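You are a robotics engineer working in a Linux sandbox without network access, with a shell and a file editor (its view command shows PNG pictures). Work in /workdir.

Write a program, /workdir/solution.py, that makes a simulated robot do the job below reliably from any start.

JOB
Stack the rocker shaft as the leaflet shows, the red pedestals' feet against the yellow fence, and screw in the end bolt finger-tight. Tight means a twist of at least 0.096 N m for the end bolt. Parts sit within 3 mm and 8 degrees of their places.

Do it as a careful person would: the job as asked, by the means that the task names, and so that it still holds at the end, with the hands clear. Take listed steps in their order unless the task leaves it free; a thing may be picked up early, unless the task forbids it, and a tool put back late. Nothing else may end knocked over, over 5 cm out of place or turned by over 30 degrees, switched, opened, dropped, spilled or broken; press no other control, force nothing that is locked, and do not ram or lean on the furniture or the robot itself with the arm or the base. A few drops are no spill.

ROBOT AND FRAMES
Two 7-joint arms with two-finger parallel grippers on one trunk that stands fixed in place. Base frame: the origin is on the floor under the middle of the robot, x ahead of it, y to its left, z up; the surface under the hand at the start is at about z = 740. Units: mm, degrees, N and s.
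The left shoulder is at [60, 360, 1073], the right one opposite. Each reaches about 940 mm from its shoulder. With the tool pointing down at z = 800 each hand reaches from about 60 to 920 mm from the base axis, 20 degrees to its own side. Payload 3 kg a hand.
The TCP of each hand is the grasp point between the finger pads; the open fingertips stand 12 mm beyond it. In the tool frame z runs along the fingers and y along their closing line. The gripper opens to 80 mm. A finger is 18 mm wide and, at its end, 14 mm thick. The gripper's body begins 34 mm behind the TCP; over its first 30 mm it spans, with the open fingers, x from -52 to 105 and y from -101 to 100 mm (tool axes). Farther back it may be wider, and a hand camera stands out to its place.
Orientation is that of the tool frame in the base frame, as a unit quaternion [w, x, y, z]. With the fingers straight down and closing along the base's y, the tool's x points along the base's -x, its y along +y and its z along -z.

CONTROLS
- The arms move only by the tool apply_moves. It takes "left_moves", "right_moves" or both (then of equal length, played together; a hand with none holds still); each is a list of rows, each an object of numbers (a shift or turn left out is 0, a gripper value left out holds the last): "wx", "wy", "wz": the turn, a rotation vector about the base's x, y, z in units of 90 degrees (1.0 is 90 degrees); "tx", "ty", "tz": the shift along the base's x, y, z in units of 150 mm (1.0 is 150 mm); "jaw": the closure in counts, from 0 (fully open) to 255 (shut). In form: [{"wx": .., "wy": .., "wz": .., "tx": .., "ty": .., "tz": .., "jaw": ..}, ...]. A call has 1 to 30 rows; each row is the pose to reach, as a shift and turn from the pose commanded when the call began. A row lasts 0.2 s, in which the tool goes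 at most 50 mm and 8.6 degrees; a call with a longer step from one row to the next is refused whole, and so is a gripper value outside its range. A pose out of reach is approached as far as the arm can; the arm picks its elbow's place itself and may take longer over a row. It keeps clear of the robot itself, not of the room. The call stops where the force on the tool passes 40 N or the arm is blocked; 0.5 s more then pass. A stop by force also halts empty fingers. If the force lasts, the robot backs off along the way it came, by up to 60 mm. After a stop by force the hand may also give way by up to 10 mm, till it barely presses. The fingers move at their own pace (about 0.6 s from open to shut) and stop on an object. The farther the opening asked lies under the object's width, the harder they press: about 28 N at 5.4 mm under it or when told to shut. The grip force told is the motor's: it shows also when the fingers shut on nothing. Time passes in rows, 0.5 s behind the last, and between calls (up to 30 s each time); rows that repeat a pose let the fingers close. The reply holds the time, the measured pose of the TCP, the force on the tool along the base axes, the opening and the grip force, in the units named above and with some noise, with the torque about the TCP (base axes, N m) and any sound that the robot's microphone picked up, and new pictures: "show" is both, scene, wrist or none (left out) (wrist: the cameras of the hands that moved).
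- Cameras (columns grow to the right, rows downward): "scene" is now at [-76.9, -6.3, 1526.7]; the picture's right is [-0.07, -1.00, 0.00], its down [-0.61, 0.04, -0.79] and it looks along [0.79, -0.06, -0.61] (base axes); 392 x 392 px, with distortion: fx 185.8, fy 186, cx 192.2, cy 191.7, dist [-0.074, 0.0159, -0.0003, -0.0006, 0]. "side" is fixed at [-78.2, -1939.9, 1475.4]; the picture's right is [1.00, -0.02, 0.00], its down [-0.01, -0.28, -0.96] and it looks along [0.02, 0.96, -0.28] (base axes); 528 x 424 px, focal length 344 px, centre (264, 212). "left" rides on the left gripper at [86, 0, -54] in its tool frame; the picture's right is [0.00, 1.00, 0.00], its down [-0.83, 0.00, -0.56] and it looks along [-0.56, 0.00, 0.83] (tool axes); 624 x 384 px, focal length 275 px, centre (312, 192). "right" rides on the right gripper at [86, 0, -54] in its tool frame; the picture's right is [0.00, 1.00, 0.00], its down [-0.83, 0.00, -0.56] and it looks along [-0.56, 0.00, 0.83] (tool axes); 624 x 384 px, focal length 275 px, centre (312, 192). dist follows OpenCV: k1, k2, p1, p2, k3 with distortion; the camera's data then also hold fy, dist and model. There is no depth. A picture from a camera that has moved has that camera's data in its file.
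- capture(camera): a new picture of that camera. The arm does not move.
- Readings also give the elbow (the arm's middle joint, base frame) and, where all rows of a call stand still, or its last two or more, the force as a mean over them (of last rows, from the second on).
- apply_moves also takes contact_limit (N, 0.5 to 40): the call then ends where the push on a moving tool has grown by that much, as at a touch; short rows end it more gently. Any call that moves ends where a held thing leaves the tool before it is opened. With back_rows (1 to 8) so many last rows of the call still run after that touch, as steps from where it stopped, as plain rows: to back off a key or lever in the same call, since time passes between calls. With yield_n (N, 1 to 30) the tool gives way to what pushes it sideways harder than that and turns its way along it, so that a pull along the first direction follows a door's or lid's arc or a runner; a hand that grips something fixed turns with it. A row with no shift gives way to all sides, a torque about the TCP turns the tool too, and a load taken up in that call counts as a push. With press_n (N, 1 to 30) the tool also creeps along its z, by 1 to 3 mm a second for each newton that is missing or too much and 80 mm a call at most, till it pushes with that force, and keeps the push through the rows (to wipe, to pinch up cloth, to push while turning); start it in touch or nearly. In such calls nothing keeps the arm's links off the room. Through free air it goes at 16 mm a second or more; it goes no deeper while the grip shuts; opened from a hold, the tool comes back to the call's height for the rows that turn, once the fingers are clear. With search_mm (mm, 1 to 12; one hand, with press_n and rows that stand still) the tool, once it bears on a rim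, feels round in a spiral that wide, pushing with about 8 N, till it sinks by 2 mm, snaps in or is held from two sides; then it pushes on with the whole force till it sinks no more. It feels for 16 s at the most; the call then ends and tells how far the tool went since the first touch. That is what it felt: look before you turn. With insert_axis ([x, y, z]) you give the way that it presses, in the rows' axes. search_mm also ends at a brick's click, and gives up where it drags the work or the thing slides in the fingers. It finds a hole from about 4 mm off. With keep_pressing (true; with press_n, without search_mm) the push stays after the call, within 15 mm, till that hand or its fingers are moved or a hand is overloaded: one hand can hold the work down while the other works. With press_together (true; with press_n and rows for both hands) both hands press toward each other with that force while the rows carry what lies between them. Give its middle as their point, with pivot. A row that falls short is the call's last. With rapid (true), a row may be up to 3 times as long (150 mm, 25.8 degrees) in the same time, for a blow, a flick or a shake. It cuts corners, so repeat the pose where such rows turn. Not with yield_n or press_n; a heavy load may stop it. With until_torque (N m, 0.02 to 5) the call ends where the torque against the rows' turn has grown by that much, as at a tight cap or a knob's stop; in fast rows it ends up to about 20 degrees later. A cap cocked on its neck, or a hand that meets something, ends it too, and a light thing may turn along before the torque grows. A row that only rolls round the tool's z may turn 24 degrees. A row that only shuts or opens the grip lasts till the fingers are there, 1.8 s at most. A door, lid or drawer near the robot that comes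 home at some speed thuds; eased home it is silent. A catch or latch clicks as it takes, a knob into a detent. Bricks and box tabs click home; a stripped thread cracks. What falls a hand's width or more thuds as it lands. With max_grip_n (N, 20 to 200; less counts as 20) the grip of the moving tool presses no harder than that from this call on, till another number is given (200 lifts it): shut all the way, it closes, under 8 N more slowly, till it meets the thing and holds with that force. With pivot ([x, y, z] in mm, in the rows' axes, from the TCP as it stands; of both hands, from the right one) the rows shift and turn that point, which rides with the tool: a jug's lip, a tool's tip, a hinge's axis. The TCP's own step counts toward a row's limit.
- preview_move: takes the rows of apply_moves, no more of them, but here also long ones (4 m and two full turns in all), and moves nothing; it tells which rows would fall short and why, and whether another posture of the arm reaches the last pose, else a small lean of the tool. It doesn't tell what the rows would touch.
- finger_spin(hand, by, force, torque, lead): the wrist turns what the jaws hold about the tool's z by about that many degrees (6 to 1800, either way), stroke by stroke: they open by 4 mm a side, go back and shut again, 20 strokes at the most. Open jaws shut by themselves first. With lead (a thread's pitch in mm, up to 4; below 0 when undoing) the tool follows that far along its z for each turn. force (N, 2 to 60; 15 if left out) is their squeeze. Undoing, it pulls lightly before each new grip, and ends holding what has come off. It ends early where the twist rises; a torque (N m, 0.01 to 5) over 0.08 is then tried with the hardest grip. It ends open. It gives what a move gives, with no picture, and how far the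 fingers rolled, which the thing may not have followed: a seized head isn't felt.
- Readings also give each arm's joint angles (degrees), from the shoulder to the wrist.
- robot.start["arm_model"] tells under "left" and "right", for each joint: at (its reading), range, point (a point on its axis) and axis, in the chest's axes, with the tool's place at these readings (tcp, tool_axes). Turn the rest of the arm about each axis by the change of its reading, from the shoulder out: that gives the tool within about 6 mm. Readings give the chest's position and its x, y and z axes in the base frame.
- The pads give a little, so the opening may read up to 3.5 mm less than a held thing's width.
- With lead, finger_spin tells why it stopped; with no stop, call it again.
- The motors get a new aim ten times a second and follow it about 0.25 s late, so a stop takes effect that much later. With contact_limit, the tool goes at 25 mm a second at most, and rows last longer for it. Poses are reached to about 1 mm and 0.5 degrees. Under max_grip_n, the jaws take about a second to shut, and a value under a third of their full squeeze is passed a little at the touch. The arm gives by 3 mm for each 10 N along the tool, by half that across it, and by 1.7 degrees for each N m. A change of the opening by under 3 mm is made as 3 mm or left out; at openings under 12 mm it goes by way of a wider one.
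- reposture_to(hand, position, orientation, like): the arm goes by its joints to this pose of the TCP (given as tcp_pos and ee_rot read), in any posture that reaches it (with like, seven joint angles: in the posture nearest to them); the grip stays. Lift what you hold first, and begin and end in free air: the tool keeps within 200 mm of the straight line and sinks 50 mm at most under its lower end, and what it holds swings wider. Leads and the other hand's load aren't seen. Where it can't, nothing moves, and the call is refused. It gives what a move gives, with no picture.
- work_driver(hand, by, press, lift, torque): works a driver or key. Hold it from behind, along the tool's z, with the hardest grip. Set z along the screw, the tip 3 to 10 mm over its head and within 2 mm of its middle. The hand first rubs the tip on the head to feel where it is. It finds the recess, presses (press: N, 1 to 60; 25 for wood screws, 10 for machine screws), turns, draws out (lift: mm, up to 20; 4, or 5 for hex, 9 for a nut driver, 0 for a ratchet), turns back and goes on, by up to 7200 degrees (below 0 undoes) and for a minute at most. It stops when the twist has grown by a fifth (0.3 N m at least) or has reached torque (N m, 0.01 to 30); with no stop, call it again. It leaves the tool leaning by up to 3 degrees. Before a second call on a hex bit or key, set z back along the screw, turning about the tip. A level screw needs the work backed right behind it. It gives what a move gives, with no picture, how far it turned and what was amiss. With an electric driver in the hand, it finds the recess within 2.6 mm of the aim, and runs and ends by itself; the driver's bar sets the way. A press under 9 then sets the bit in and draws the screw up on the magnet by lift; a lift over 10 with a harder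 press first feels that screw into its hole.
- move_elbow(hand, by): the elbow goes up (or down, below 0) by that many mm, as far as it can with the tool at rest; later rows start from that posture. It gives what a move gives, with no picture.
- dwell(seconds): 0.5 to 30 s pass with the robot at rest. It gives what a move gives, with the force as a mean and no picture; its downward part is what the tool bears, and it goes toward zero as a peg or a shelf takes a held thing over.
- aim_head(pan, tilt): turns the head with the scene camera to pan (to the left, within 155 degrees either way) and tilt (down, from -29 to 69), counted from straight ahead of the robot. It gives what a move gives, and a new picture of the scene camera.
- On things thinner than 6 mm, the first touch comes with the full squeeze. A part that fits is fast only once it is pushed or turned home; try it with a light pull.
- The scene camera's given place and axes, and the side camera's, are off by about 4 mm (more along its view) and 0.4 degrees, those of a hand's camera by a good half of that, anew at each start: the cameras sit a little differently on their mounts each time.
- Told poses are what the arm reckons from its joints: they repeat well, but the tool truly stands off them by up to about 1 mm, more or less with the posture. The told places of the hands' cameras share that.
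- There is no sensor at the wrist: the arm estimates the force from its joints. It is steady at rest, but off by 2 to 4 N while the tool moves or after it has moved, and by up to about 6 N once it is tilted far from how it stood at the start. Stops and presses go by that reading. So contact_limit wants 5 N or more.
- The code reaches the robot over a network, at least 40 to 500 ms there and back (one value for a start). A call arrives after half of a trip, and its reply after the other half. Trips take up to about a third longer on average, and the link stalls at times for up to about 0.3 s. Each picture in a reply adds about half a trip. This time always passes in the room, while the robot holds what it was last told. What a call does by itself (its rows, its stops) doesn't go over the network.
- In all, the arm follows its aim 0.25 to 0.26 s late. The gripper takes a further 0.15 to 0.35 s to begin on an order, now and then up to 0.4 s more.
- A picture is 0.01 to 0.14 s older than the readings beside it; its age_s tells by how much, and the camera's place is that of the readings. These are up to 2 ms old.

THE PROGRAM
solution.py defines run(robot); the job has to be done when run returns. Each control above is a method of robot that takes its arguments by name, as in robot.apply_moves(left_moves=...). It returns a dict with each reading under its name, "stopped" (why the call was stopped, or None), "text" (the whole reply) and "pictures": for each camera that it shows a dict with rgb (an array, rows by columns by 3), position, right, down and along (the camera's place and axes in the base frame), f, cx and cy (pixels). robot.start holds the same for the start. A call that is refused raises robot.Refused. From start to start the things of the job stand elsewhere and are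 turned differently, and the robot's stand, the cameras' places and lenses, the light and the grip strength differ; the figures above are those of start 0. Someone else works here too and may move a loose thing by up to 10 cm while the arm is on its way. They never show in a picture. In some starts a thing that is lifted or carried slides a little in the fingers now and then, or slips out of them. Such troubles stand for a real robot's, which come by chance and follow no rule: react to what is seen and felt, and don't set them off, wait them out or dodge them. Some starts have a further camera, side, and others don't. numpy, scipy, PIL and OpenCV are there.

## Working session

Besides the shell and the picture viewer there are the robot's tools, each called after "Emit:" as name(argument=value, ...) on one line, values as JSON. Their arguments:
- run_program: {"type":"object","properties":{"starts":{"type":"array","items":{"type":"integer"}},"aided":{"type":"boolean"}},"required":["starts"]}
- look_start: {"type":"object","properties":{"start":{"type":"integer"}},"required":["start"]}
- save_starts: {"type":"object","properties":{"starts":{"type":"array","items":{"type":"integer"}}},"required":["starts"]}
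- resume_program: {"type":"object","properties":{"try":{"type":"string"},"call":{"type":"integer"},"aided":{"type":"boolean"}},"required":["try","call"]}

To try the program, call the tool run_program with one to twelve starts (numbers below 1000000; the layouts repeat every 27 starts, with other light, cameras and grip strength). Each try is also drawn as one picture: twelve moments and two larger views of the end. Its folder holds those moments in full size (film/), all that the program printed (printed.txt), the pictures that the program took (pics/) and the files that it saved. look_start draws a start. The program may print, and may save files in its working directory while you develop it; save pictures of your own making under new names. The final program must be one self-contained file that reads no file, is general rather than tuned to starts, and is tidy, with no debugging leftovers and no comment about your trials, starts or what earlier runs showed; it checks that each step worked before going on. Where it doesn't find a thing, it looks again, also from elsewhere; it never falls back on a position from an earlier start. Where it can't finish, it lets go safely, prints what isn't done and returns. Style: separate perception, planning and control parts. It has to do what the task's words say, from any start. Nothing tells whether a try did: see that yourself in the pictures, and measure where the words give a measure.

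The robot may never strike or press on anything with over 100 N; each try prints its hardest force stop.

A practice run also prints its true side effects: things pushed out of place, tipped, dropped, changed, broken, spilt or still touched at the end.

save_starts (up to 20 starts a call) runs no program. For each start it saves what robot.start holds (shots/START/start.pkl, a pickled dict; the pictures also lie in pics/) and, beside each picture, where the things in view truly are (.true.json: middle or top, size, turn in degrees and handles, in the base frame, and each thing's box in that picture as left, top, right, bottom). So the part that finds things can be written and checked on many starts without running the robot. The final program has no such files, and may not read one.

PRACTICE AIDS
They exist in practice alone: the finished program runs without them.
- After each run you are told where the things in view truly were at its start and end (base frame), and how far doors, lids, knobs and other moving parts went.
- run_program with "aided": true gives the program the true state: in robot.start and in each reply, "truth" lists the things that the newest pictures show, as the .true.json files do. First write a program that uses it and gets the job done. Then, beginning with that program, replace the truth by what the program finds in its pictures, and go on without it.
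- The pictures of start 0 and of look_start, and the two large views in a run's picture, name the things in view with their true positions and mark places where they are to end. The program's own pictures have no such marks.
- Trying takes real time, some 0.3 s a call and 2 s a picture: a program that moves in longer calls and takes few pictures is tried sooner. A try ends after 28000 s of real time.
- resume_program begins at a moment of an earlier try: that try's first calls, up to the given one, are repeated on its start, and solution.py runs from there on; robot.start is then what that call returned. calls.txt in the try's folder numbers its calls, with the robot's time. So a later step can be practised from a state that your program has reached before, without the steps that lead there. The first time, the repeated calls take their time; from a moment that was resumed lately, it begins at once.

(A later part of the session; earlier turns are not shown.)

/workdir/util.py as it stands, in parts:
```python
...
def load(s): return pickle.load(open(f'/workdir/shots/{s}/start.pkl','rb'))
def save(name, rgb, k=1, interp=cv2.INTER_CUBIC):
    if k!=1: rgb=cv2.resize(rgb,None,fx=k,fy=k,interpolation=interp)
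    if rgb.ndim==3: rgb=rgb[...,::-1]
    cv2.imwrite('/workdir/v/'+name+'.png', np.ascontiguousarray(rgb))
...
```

View /workdir/v/a.png

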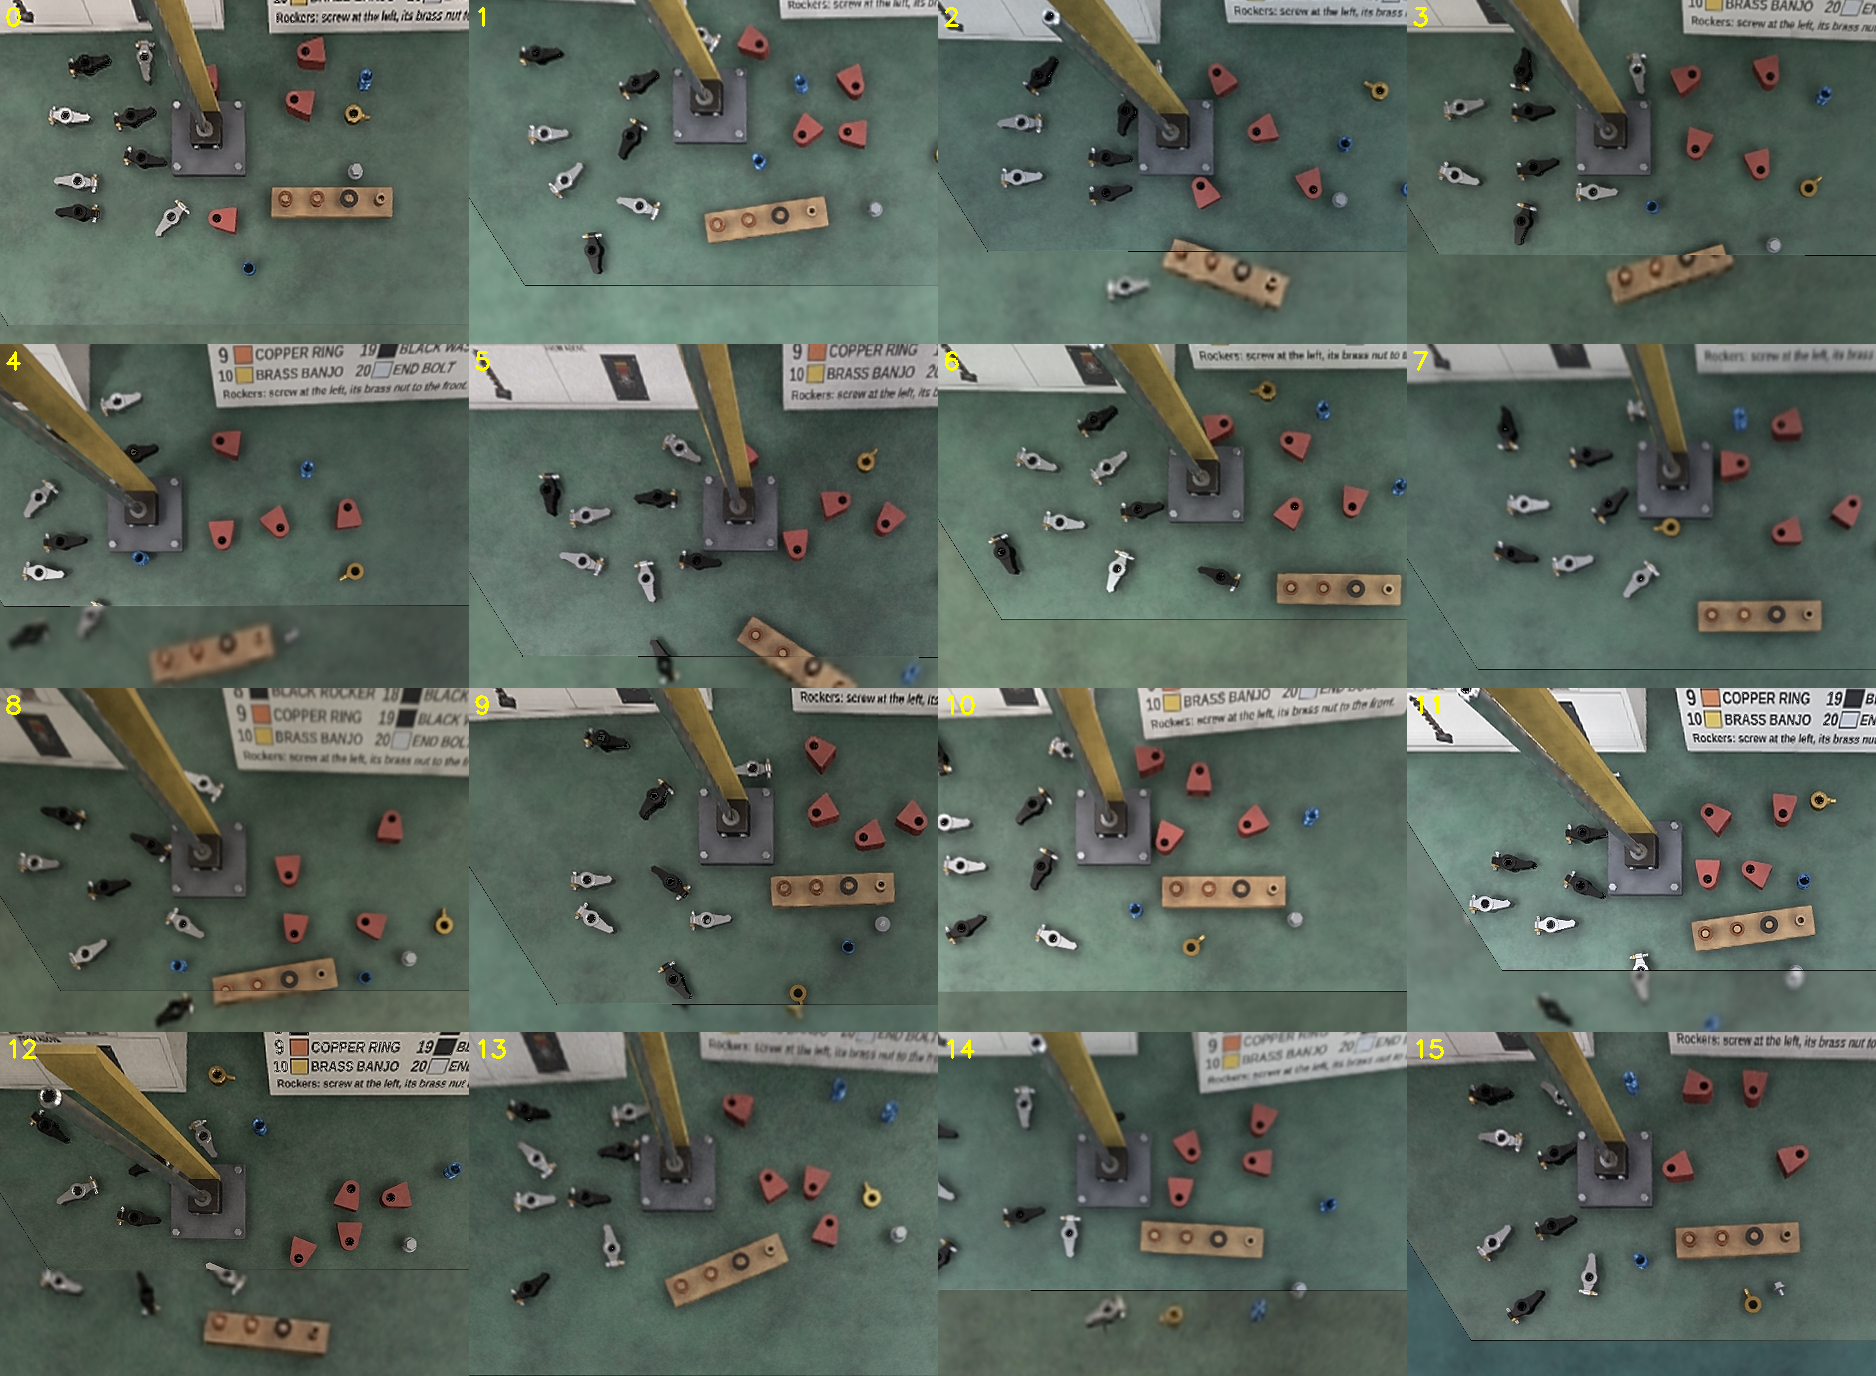

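View /workdir/v/b.png

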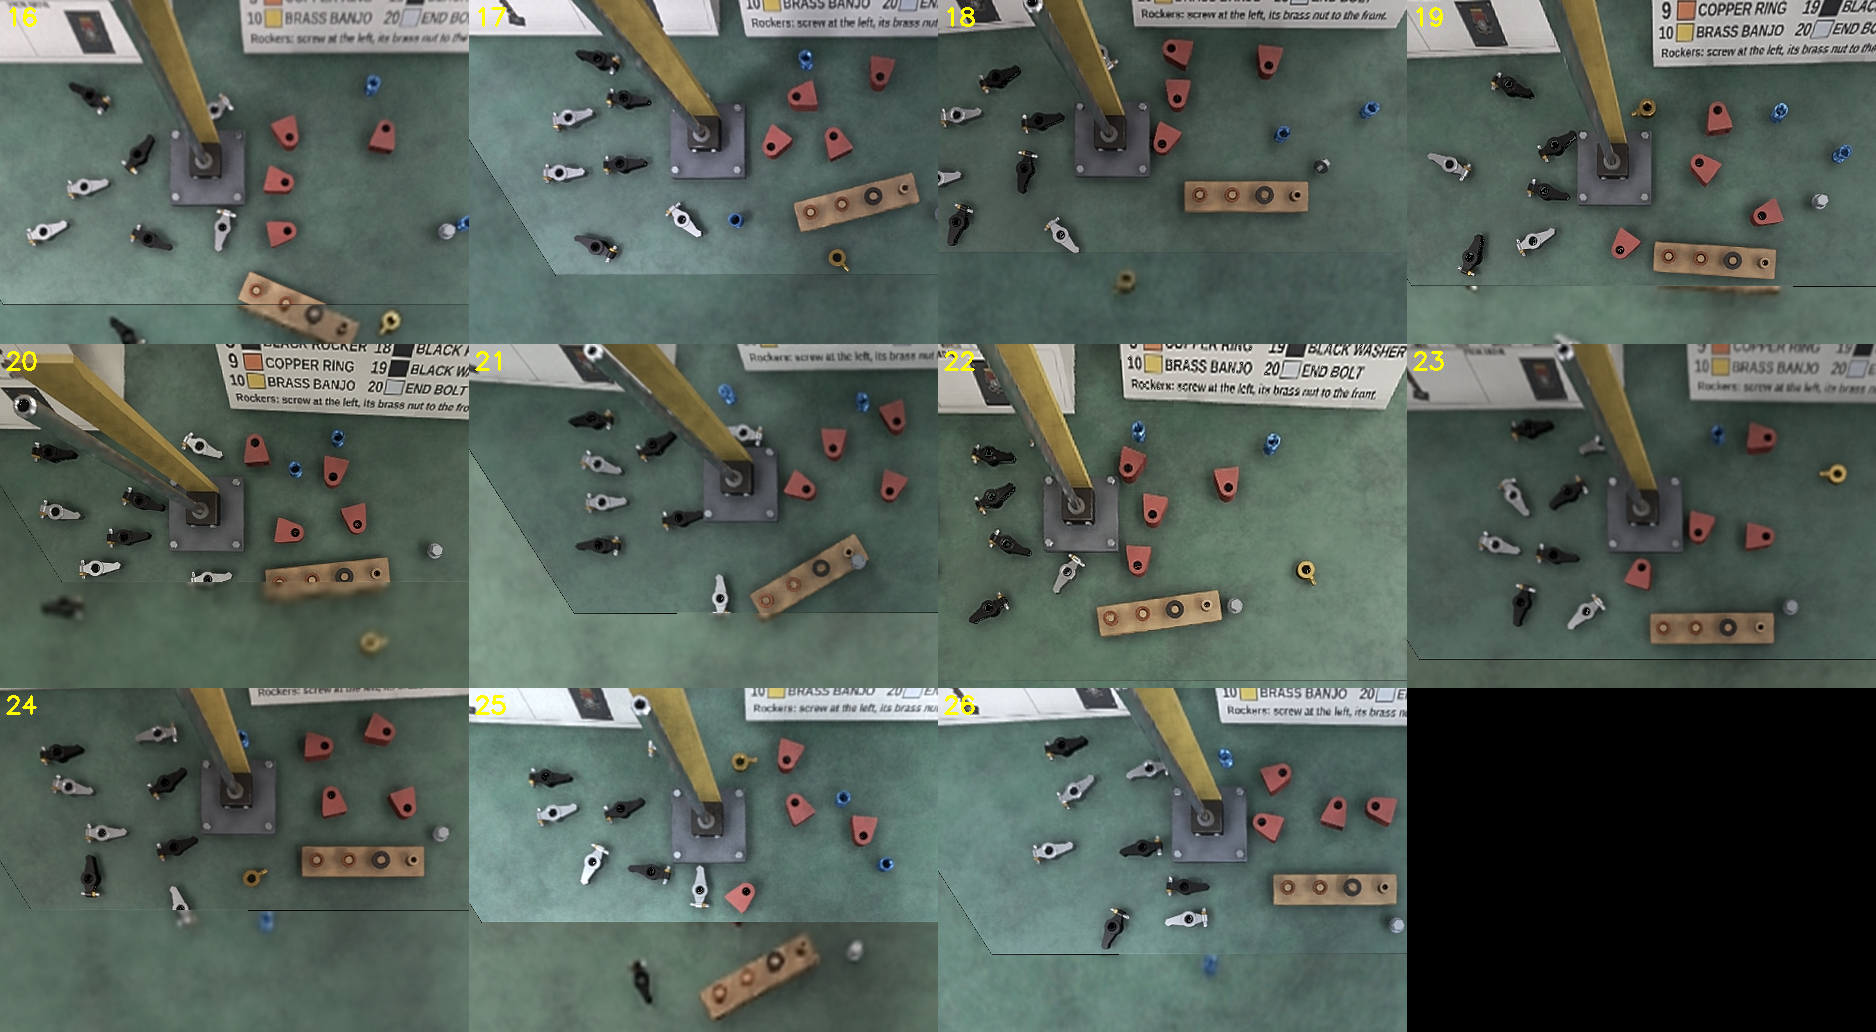

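```bash
cd /workdir; cat > xlib.py <<'E'
import numpy as np, pickle, cv2
from scipy.spatial.transform import Rotation as Rot
DOWN=np.array([[-1,0,0],[0,1,0],[0,0,-1.]])
def Rz(d): return Rot.from_euler('z',d,degrees=True).as_matrix()
def Ry(d): return Rot.from_euler('y',d,degrees=True).as_matrix()
def Rx(d): return Rot.from_euler('x',d,degrees=True).as_matrix()
def tool(yaw=0,pitch=0,roll=0): return Rz(yaw)@Ry(-pitch)@DOWN@Rz(roll)
def q2R(q): return Rot.from_quat([q[1],q[2],q[3],q[0]]).as_matrix()
class X:
    def __init__(s,robot):
        s.r=robot; s.last=robot.start; s.cmd={}; s.n=0
        for h in ('left','right'): s.sync(h)
    def meas(s,h): return np.array(s.last[h+'_tcp_pos'],float),q2R(s.last[h+'_ee_rot'])
    def sync(s,h): s.cmd[h]=s.meas(h)
    def go(s,h,p=None,R=None,jaw=None,step=40,hold=0,**kw):
        p0,R0=s.cmd[h]
        p=p0 if p is None else np.array(p,float); R=R0 if R is None else R
        w=Rot.from_matrix(R@R0.T).as_rotvec(degrees=True); d=p-p0
        n=int(max(1,np.ceil(np.linalg.norm(d)/step),np.ceil(np.linalg.norm(w)/8)))
        rows=[]
        for i in list(range(1,n+1))+[n]*hold:
            a=i/n
            row=dict(zip(('tx','ty','tz','wx','wy','wz'),[float(v) for v in np.r_[d*a/150,w*a/90]]))
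            if jaw is not None: row['jaw']=float(255*(1-jaw/80))
            rows.append(row)
        s.last=s.r.apply_moves(**{h+'_moves':rows},**kw)
        s.cmd[h]=(p,R)
        if s.last['stopped'] or 'press_n' in kw: s.sync(h)
        s.show(h,'go %s'%np.round(p,1))
        return s.last
    def show(s,h,t=''):
        L=s.last
        extra=[l for l in L['text'].split('\n') if not l.startswith(('left_','right_','chest','head','t:'))]
        print(t,'t',L['t'],h,L[h+'_tcp_pos'],L[h+'_ee_rot'],'F',L[h+'_wrist_force'],'T',L[h+'_ft_torque'],'w',L[h+'_grip_width'],L[h+'_grasp_force'],'q',L[h+'_joint angles'],L['stopped'],extra)
    def snap(s,cam,name=None):
        L=s.r.capture(camera=cam); s.last=L
        pickle.dump(L,open((name or 'snap%02d'%s.n)+'.pkl','wb')); s.n+=1
        return L['pictures'][cam]
    def camat(s,h,target,dist,R):
        a=R@np.array([-0.5617,0,0.8273]); c=np.array(target)-a*dist
        return s.go(h,c-R@np.array([86,0,-54.]),R)
E
cat > mk.sh <<'E'
#!/bin/bash
cat /workdir/xlib.py "$1" > /workdir/solution.py
E
chmod +x mk.sh
cat > e1.py <<'E'
def run(robot):
    x=X(robot)
    x.go('right',[560,-200,1150]); 
    x.camat('right',[960,-200,850],260,tool(0,15)); x.snap('right','list')
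    x.go('right',[600,-200,1100],tool())
    x.go('right',[620,-190,830],tool()); x.snap('right','rack')
    x.go('right',[560,-190,830],tool(0,-20)); x.snap('right','rack2')
    x.go('right',[600,-230,790],tool(0,0)); x.snap('right','rack3')
    x.go('right',[600,-230,900],tool(0,0))
    x.go('right',[780,-230,830],tool(0,0)); x.snap('right','banjo')
    x.go('right',[600,-230,1100],tool(0,0))
    x.go('right',[690,0,1110],tool(0,0)); x.snap('right','top')
    x.go('right',[560,-100,1150],tool(0,0))
    x.go('right',[600,0,1050],tool(0,45)); x.snap('right','top2')
    x.go('right',[500,-250,1150],tool(0,0))
    x.go('left',[600,250,1150],tool(0,0))
    x.camat('left',[960,180,860],260,tool(0,15)); x.snap('left','leaf')
    x.camat('left',[930,110,790],150,tool(0,15)); x.snap('left','leaf2')
    x.camat('left',[930,240,790],150,tool(0,15)); x.snap('left','leaf3')
    x.go('left',[600,250,1000],tool(0,0))
    x.go('left',[630,215,800],tool(0,0)); x.snap('left','rock')
    x.go('left',[630,215,1000],tool(0,0))
E
./mk.sh e1.py
```

```text
(no output)
```

Emit:
run_program(starts=[0], aided=true)

```text
start 0: the program ran to its end; ended at 49 s after 31 calls; force stops 0; side effects: none; picture: runs/003_start0/film.png
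truly, at the start (base frame, mm): exhaust rocker middle [592.0, 214.0, 747.0], turned 85.0 degrees; rocker pedestal middle [576.0, -24.0, 749.0], turned 175.0 degrees; intake rocker middle [579.0, 64.0, 747.0], turned 135.0 degrees; spacer spring middle [803.0, -254.0, 750.0], turned 45.0 degrees; intake rocker middle [641.0, 215.0, 747.0], turned 85.0 degrees; rocker pedestal middle [765.0, -148.0, 749.0], turned 169.0 degrees; exhaust rocker middle [674.0, 104.0, 747.0], turned -102.0 degrees; copper ring middle [605.0, -125.0, 766.0], turned -86.0 degrees; oil feed banjo middle [748.0, -243.0, 745.0], turned -11.0 degrees; copper ring middle [605.0, -175.0, 766.0], turned -95.0 degrees; exhaust rocker middle [744.0, 119.0, 747.0], turned -77.0 degrees; rocker pedestal middle [797.0, -1.0, 749.0], turned -74.0 degrees; intake rocker middle [742.0, 225.0, 747.0], turned -99.0 degrees; spacer spring middle [497.0, -66.0, 750.0], turned -146.0 degrees; intake rocker middle [834.0, 104.0, 747.0], turned -178.0 degrees; rocker pedestal middle [844.0, -166.0, 749.0], turned -173.0 degrees
truly, at the end (base frame, mm): exhaust rocker middle [592.0, 214.0, 747.0], turned 85.0 degrees; rocker pedestal middle [576.0, -24.0, 749.0], turned 175.0 degrees; intake rocker middle [579.0, 64.0, 747.0], turned 135.0 degrees; spacer spring middle [803.0, -254.0, 750.0], turned 45.0 degrees; intake rocker middle [641.0, 215.0, 747.0], turned 85.0 degrees; rocker pedestal middle [765.0, -148.0, 749.0], turned 169.0 degrees; exhaust rocker middle [674.0, 104.0, 747.0], turned -102.0 degrees; copper ring middle [605.0, -125.0, 766.0], turned -86.0 degrees; oil feed banjo middle [748.0, -243.0, 745.0], turned -11.0 degrees; copper ring middle [605.0, -175.0, 766.0], turned -95.0 degrees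; exhaust rocker middle [744.0, 119.0, 747.0], turned -77.0 degrees; rocker pedestal middle [797.0, -1.0, 749.0], turned -74.0 degrees; intake rocker middle [742.0, 225.0, 747.0], turned -99.0 degrees; spacer spring middle [497.0, -66.0, 750.0], turned -146.0 degrees; intake rocker middle [834.0, 104.0, 747.0], turned -178.0 degrees; rocker pedestal middle [844.0, -166.0, 749.0], turned -173.0 degrees
right joints allow a turn about the tool's z of: [90.0, -230.0]"]
go [ 600.    0. 1050.] t 29.3 right [600.3, -0.4, 1050.8] [0.38, 0.0, 0.925, 0.0] F [-1.7, -1.0, 1.9] T [-0.09, -0.01, 0.14] w 80.0 0.1 q [26.2, 8.5, 8.9, 120.5, -66.2, 27.2, 89.1] None ["right joints allow a turn about the tool's z of: [30.0, -300.0]"]
go [ 500. -250. 1150.] t 32.1 right [500.4, -249.9, 1150.0] [0.002, -0.002, 1.0, 0.003] F [-1.6, -0.1, -0.1] T [0.01, -0.08, 0.0] w 80.0 0.0 q [23.0, -19.4, -8.0, 127.4, -2.5, 71.5, 16.0] None ["right joints allow a turn about the tool's z of: [110.0, -270.0]"]
go [ 600.  250. 1150.] t 33.5 left [599.7, 249.9, 1150.4] [-0.001, 0.0, 1.0, 0.002] F [-0.8, -0.2, 1.3] T [-0.07, 0.01, 0.01] w 80.0 0.2 q [7.1, -1.9, 4.4, 108.9, 0.0, 73.1, 11.5] None ["left joints allow a turn about the tool's z of: [220.0, -100.0]"]
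go [ 860.3  180.  1000.1] t 36.6 left [860.5, 181.0, 1001.0] [0.128, 0.0, 0.992, -0.002] F [0.5, -0.7, 2.2] T [0.13, 0.18, 0.15] w 80.0 0.0 q [11.3, 49.1, 3.3, 58.6, -6.5, 58.0, 15.9] None ["left joints allow a turn about the tool's z of: [240.0, -110.0]"]
go [913.5 110.  858.2] t 38.5 left [887.5, 142.6, 924.2] [0.131, 0.0, 0.991, 0.003] F [-0.5, -0.8, 0.3] T [-0.08, -0.03, 0.03] w 80.0 0.0 q [15.2, 72.5, 1.2, 27.7, -5.8, 65.5, 17.2] None ['left hand out of reach, approached as far as the arm can: row 3 (row 3: the arm is stretched; short by 10.0 mm and 0.0 degrees)', "left joints allow a turn about the tool's z of: [230.0, -100.0]"]
go [913.5 240.  858.2] t 40.5 left [887.7, 272.3, 924.0] [0.131, 0.001, 0.991, 0.001] F [-2.5, -0.7, 0.2] T [0.05, -0.26, 0.13] w 80.0 0.0 q [7.7, 56.5, -2.4, 57.1, 0.3, 51.6, 6.4] None ["left joints allow a turn about the tool's z of: [230.0, -120.0]"]
go [ 600.  250. 1000.] t 44.2 left [575.2, 282.4, 1064.4] [0.001, -0.002, 1.0, 0.002] F [-1.4, 0.1, 1.2] T [-0.02, -0.2, 0.08] w 80.0 0.1 q [10.1, -4.1, -1.5, 124.4, -0.4, 59.6, 9.0] None ["left joints allow a turn about the tool's z of: [210.0, -110.0]"]
go [630. 215. 800.] t 46.9 left [604.8, 247.2, 864.7] [0.002, -0.002, 1.0, 0.002] F [-1.9, -0.5, -0.2] T [-0.02, -0.23, 0.08] w 80.0 0.1 q [11.6, 19.6, 0.1, 126.2, -0.5, 34.1, 12.3] None ["left joints allow a turn about the tool's z of: [260.0, -140.0]"]
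go [ 630.  215. 1000.] t 49.1 left [604.0, 247.5, 1064.9] [0.002, -0.002, 1.0, 0.002] F [-0.6, -0.5, 0.8] T [-0.09, -0.06, 0.07] w 80.0 0.0 q [11.3, 1.5, 0.5, 117.6, -0.3, 60.7, 12.1] None ["left joints allow a turn about the tool's z of: [220.0, -100.0]"]
```

```bash
cd /workdir; ls runs/003_start0 runs/003_start0/*/; cat runs/003_start0/printed.txt | cut -c1-260 | head -14; head -5 runs/003_start0/calls.txt; python3 -c "
from util import *
def L(n): 
    d=pickle.load(open('runs/003_start0/'+n+'.pkl','rb')); return list(d['pictures'].values())[0]['rgb']
r=lambda n: L(n)[::-1,::-1]
save('a',np.vstack([np.hstack([r('list'),r('leaf')]),np.hstack([r('leaf2'),r('leaf3')])]),1.6)
save('b',np.vstack([np.hstack([r('rack'),r('rack2')]),np.hstack([r('rack3'),r('banjo')]),np.hstack([r('top'),r('top2')])]),1.5)
save('c',r('rock'),2)
"
```

```text
runs/003_start0:
banjo.pkl
calls.txt
film
film.png
leaf.pkl
leaf2.pkl
leaf3.pkl
list.pkl
pics
printed.txt
rack.pkl
rack2.pkl
rack3.pkl
rock.pkl
solution.py
top.pkl
top2.pkl

runs/003_start0/film/:
00_0s.png
01_8s.png
02_8s.png
03_13s.png
04_18s.png
05_24s.png
06_24s.png
07_29s.png
08_37s.png
09_44s.png
10_44s.png
11_49s.png

runs/003_start0/pics/:
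000_left.json
000_left.png
000_right.json
000_right.png
000_scene.json
000_scene.png
000_side.json
000_side.png
003_right.json
003_right.png
007_right.json
007_right.png
009_right.json
009_right.png
012_right.json
012_right.png
016_right.json
016_right.png
020_right.json
020_right.png
024_right.json
024_right.png
029_left.json
029_left.png
031_left.json
031_left.png
033_left.json
033_left.png
037_left.json
037_left.png
go [ 560. -200. 1150.] t 1.3 right [559.8, -199.9, 1149.5] [-0.001, 0.0, 1.0, 0.001] F [-0.7, 0.7, 1.0] T [-0.03, 0.04, 0.07] w 80.0 0.0 q [16.2, -6.5, 1.4, 114.4, 0.3, 72.1, 17.5] None ["right joints allow a turn about the tool's z of: [100.0, -220.0]"]
go [ 860.3 -200.   990.1] t 4.0 right [860.0, -199.4, 989.7] [0.13, -0.002, 0.991, 0.0] F [-0.5, -0.6, 1.1] T [0.08, -0.02, -0.11] w 80.0 0.0 q [12.4, 47.7, -0.9, 62.7, -2.9, 54.9, 13.1] None ["right joints allow a turn about the tool's z of: [120.0, -240.0]"]
go [ 600. -200. 1100.] t 7.5 right [601.1, -199.8, 1099.5] [0.0, -0.003, 1.0, 0.001] F [-0.8, -0.2, 0.8] T [0.05, -0.14, -0.01] w 80.0 0.1 q [14.7, 1.7, 1.8, 112.2, 0.0, 66.1, 16.2] None ["right joints allow a turn about the tool's z of: [100.0, -220.0]"]
go [ 620. -190.  830.] t 10.4 right [620.1, -189.2, 830.2] [0.0, -0.003, 1.0, 0.001] F [0.6, -0.2, -0.5] T [0.02, 0.01, 0.06] w 80.0 0.0 q [15.1, 27.6, 1.8, 119.5, -1.4, 32.8, 17.6] None ["right joints allow a turn about the tool's z of: [140.0, -260.0]"]
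go [ 560. -190.  830.] t 12.3 right [559.8, -189.3, 830.2] [-0.172, -0.002, 0.985, 0.0] F [0.6, 0.1, -1.1] T [0.14, 0.18, 0.03] w 80.0 0.1 q [12.4, 27.6, 5.0, 116.4, 4.0, 55.2, 14.2] None ["right joints allow a turn about the tool's z of: [140.0, -260.0]"]
go [ 600. -230.  790.] t 14.2 right [600.0, -229.4, 790.4] [-0.002, 0.0, 1.0, 0.001] F [-0.5, 0.2, 0.5] T [-0.1, 0.01, -0.03] w 80.0 0.0 q [12.4, 29.4, 1.1, 124.9, -0.8, 25.9, 14.0] None ["right joints allow a turn about the tool's z of: [140.0, -260.0]"]
go [ 600. -230.  900.] t 15.9 right [599.6, -230.5, 899.6] [-0.001, -0.001, 1.0, 0.001] F [-0.7, 0.6, -0.7] T [0.05, 0.11, 0.14] w 80.0 0.0 q [12.0, 15.4, 1.5, 126.1, -0.4, 38.6, 13.7] None ["right joints allow a turn about the tool's z of: [110.0, -260.0]"]
go [ 780. -230.  830.] t 17.8 right [779.7, -230.3, 829.7] [-0.002, 0.0, 1.0, 0.0] F [-0.7, 0.1, 0.4] T [-0.05, 0.03, 0.04] w 80.0 0.1 q [9.8, 49.5, 0.6, 79.6, -0.5, 51.0, 10.4] None ["right joints allow a turn about the tool's z of: [120.0, -240.0]"]
go [ 600. -230. 1100.] t 20.8 right [600.1, -229.8, 1099.0] [0.001, 0.0, 1.0, 0.0] F [1.2, -0.2, -0.4] T [0.02, 0.24, -0.1] w 80.0 0.0 q [11.6, 0.1, 2.0, 114.2, 0.0, 65.6, 13.5] None ["right joints allow a turn about the tool's z of: [100.0, -220.0]"]
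go [ 690.    0. 1110.] t 23.7 right [689.8, -0.4, 1109.9] [0.0, 0.0, 1.0, 0.0] F [0.8, -1.2, 0.3] T [0.12, 0.23, 0.04] w 80.0 0.1 q [24.4, 34.4, 8.2, 63.8, -4.7, 82.2, 31.8] None ["right joints allow a turn about the tool's z of: [90.0, -250.0]"]
go [ 560. -100. 1150.] t 26.6 right [559.8, -98.8, 1149.6] [0.0, 0.0, 1.0, 0.0] F [-0.9, -1.2, 0.2] T [0.07, -0.09, 0.03] w 80.0 0.1 q [19.5, 0.4, 8.1, 106.4, 0.0, 73.2, 27.6] None ["right joints allow a turn about the tool's z of: [90.0, -230.0]"]
go [ 600.    0. 1050.] t 29.3 right [600.3, -0.4, 1050.8] [0.38, 0.0, 0.925, 0.0] F [-1.7, -1.0, 1.9] T [-0.09, -0.01, 0.14] w 80.0 0.1 q [26.2, 8.5, 8.9, 120.5, -66.2, 27.2, 89.1] None ["right joints allow a turn about the tool's z of: [30.0, -300.0]"]
go [ 500. -250. 1150.] t 32.1 right [500.4, -249.9, 1150.0] [0.002, -0.002, 1.0, 0.003] F [-1.6, -0.1, -0.1] T [0.01, -0.08, 0.0] w 80.0 0.0 q [23.0, -19.4, -8.0, 127.4, -2.5, 71.5, 16.0] None ["right joints allow a turn about the tool's z of: [110.0, -270.0]"
go [ 600.  250. 1150.] t 33.5 left [599.7, 249.9, 1150.4] [-0.001, 0.0, 1.0, 0.002] F [-0.8, -0.2, 1.3] T [-0.07, 0.01, 0.01] w 80.0 0.2 q [7.1, -1.9, 4.4, 108.9, 0.0, 73.1, 11.5] None ["left joints allow a turn about the tool's z of: [220.0, -100.0]"]
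1 1.3 s apply_moves
2 4.0 s apply_moves
3 4.3 s capture
4 7.5 s apply_moves
5 10.4 s apply_moves
```

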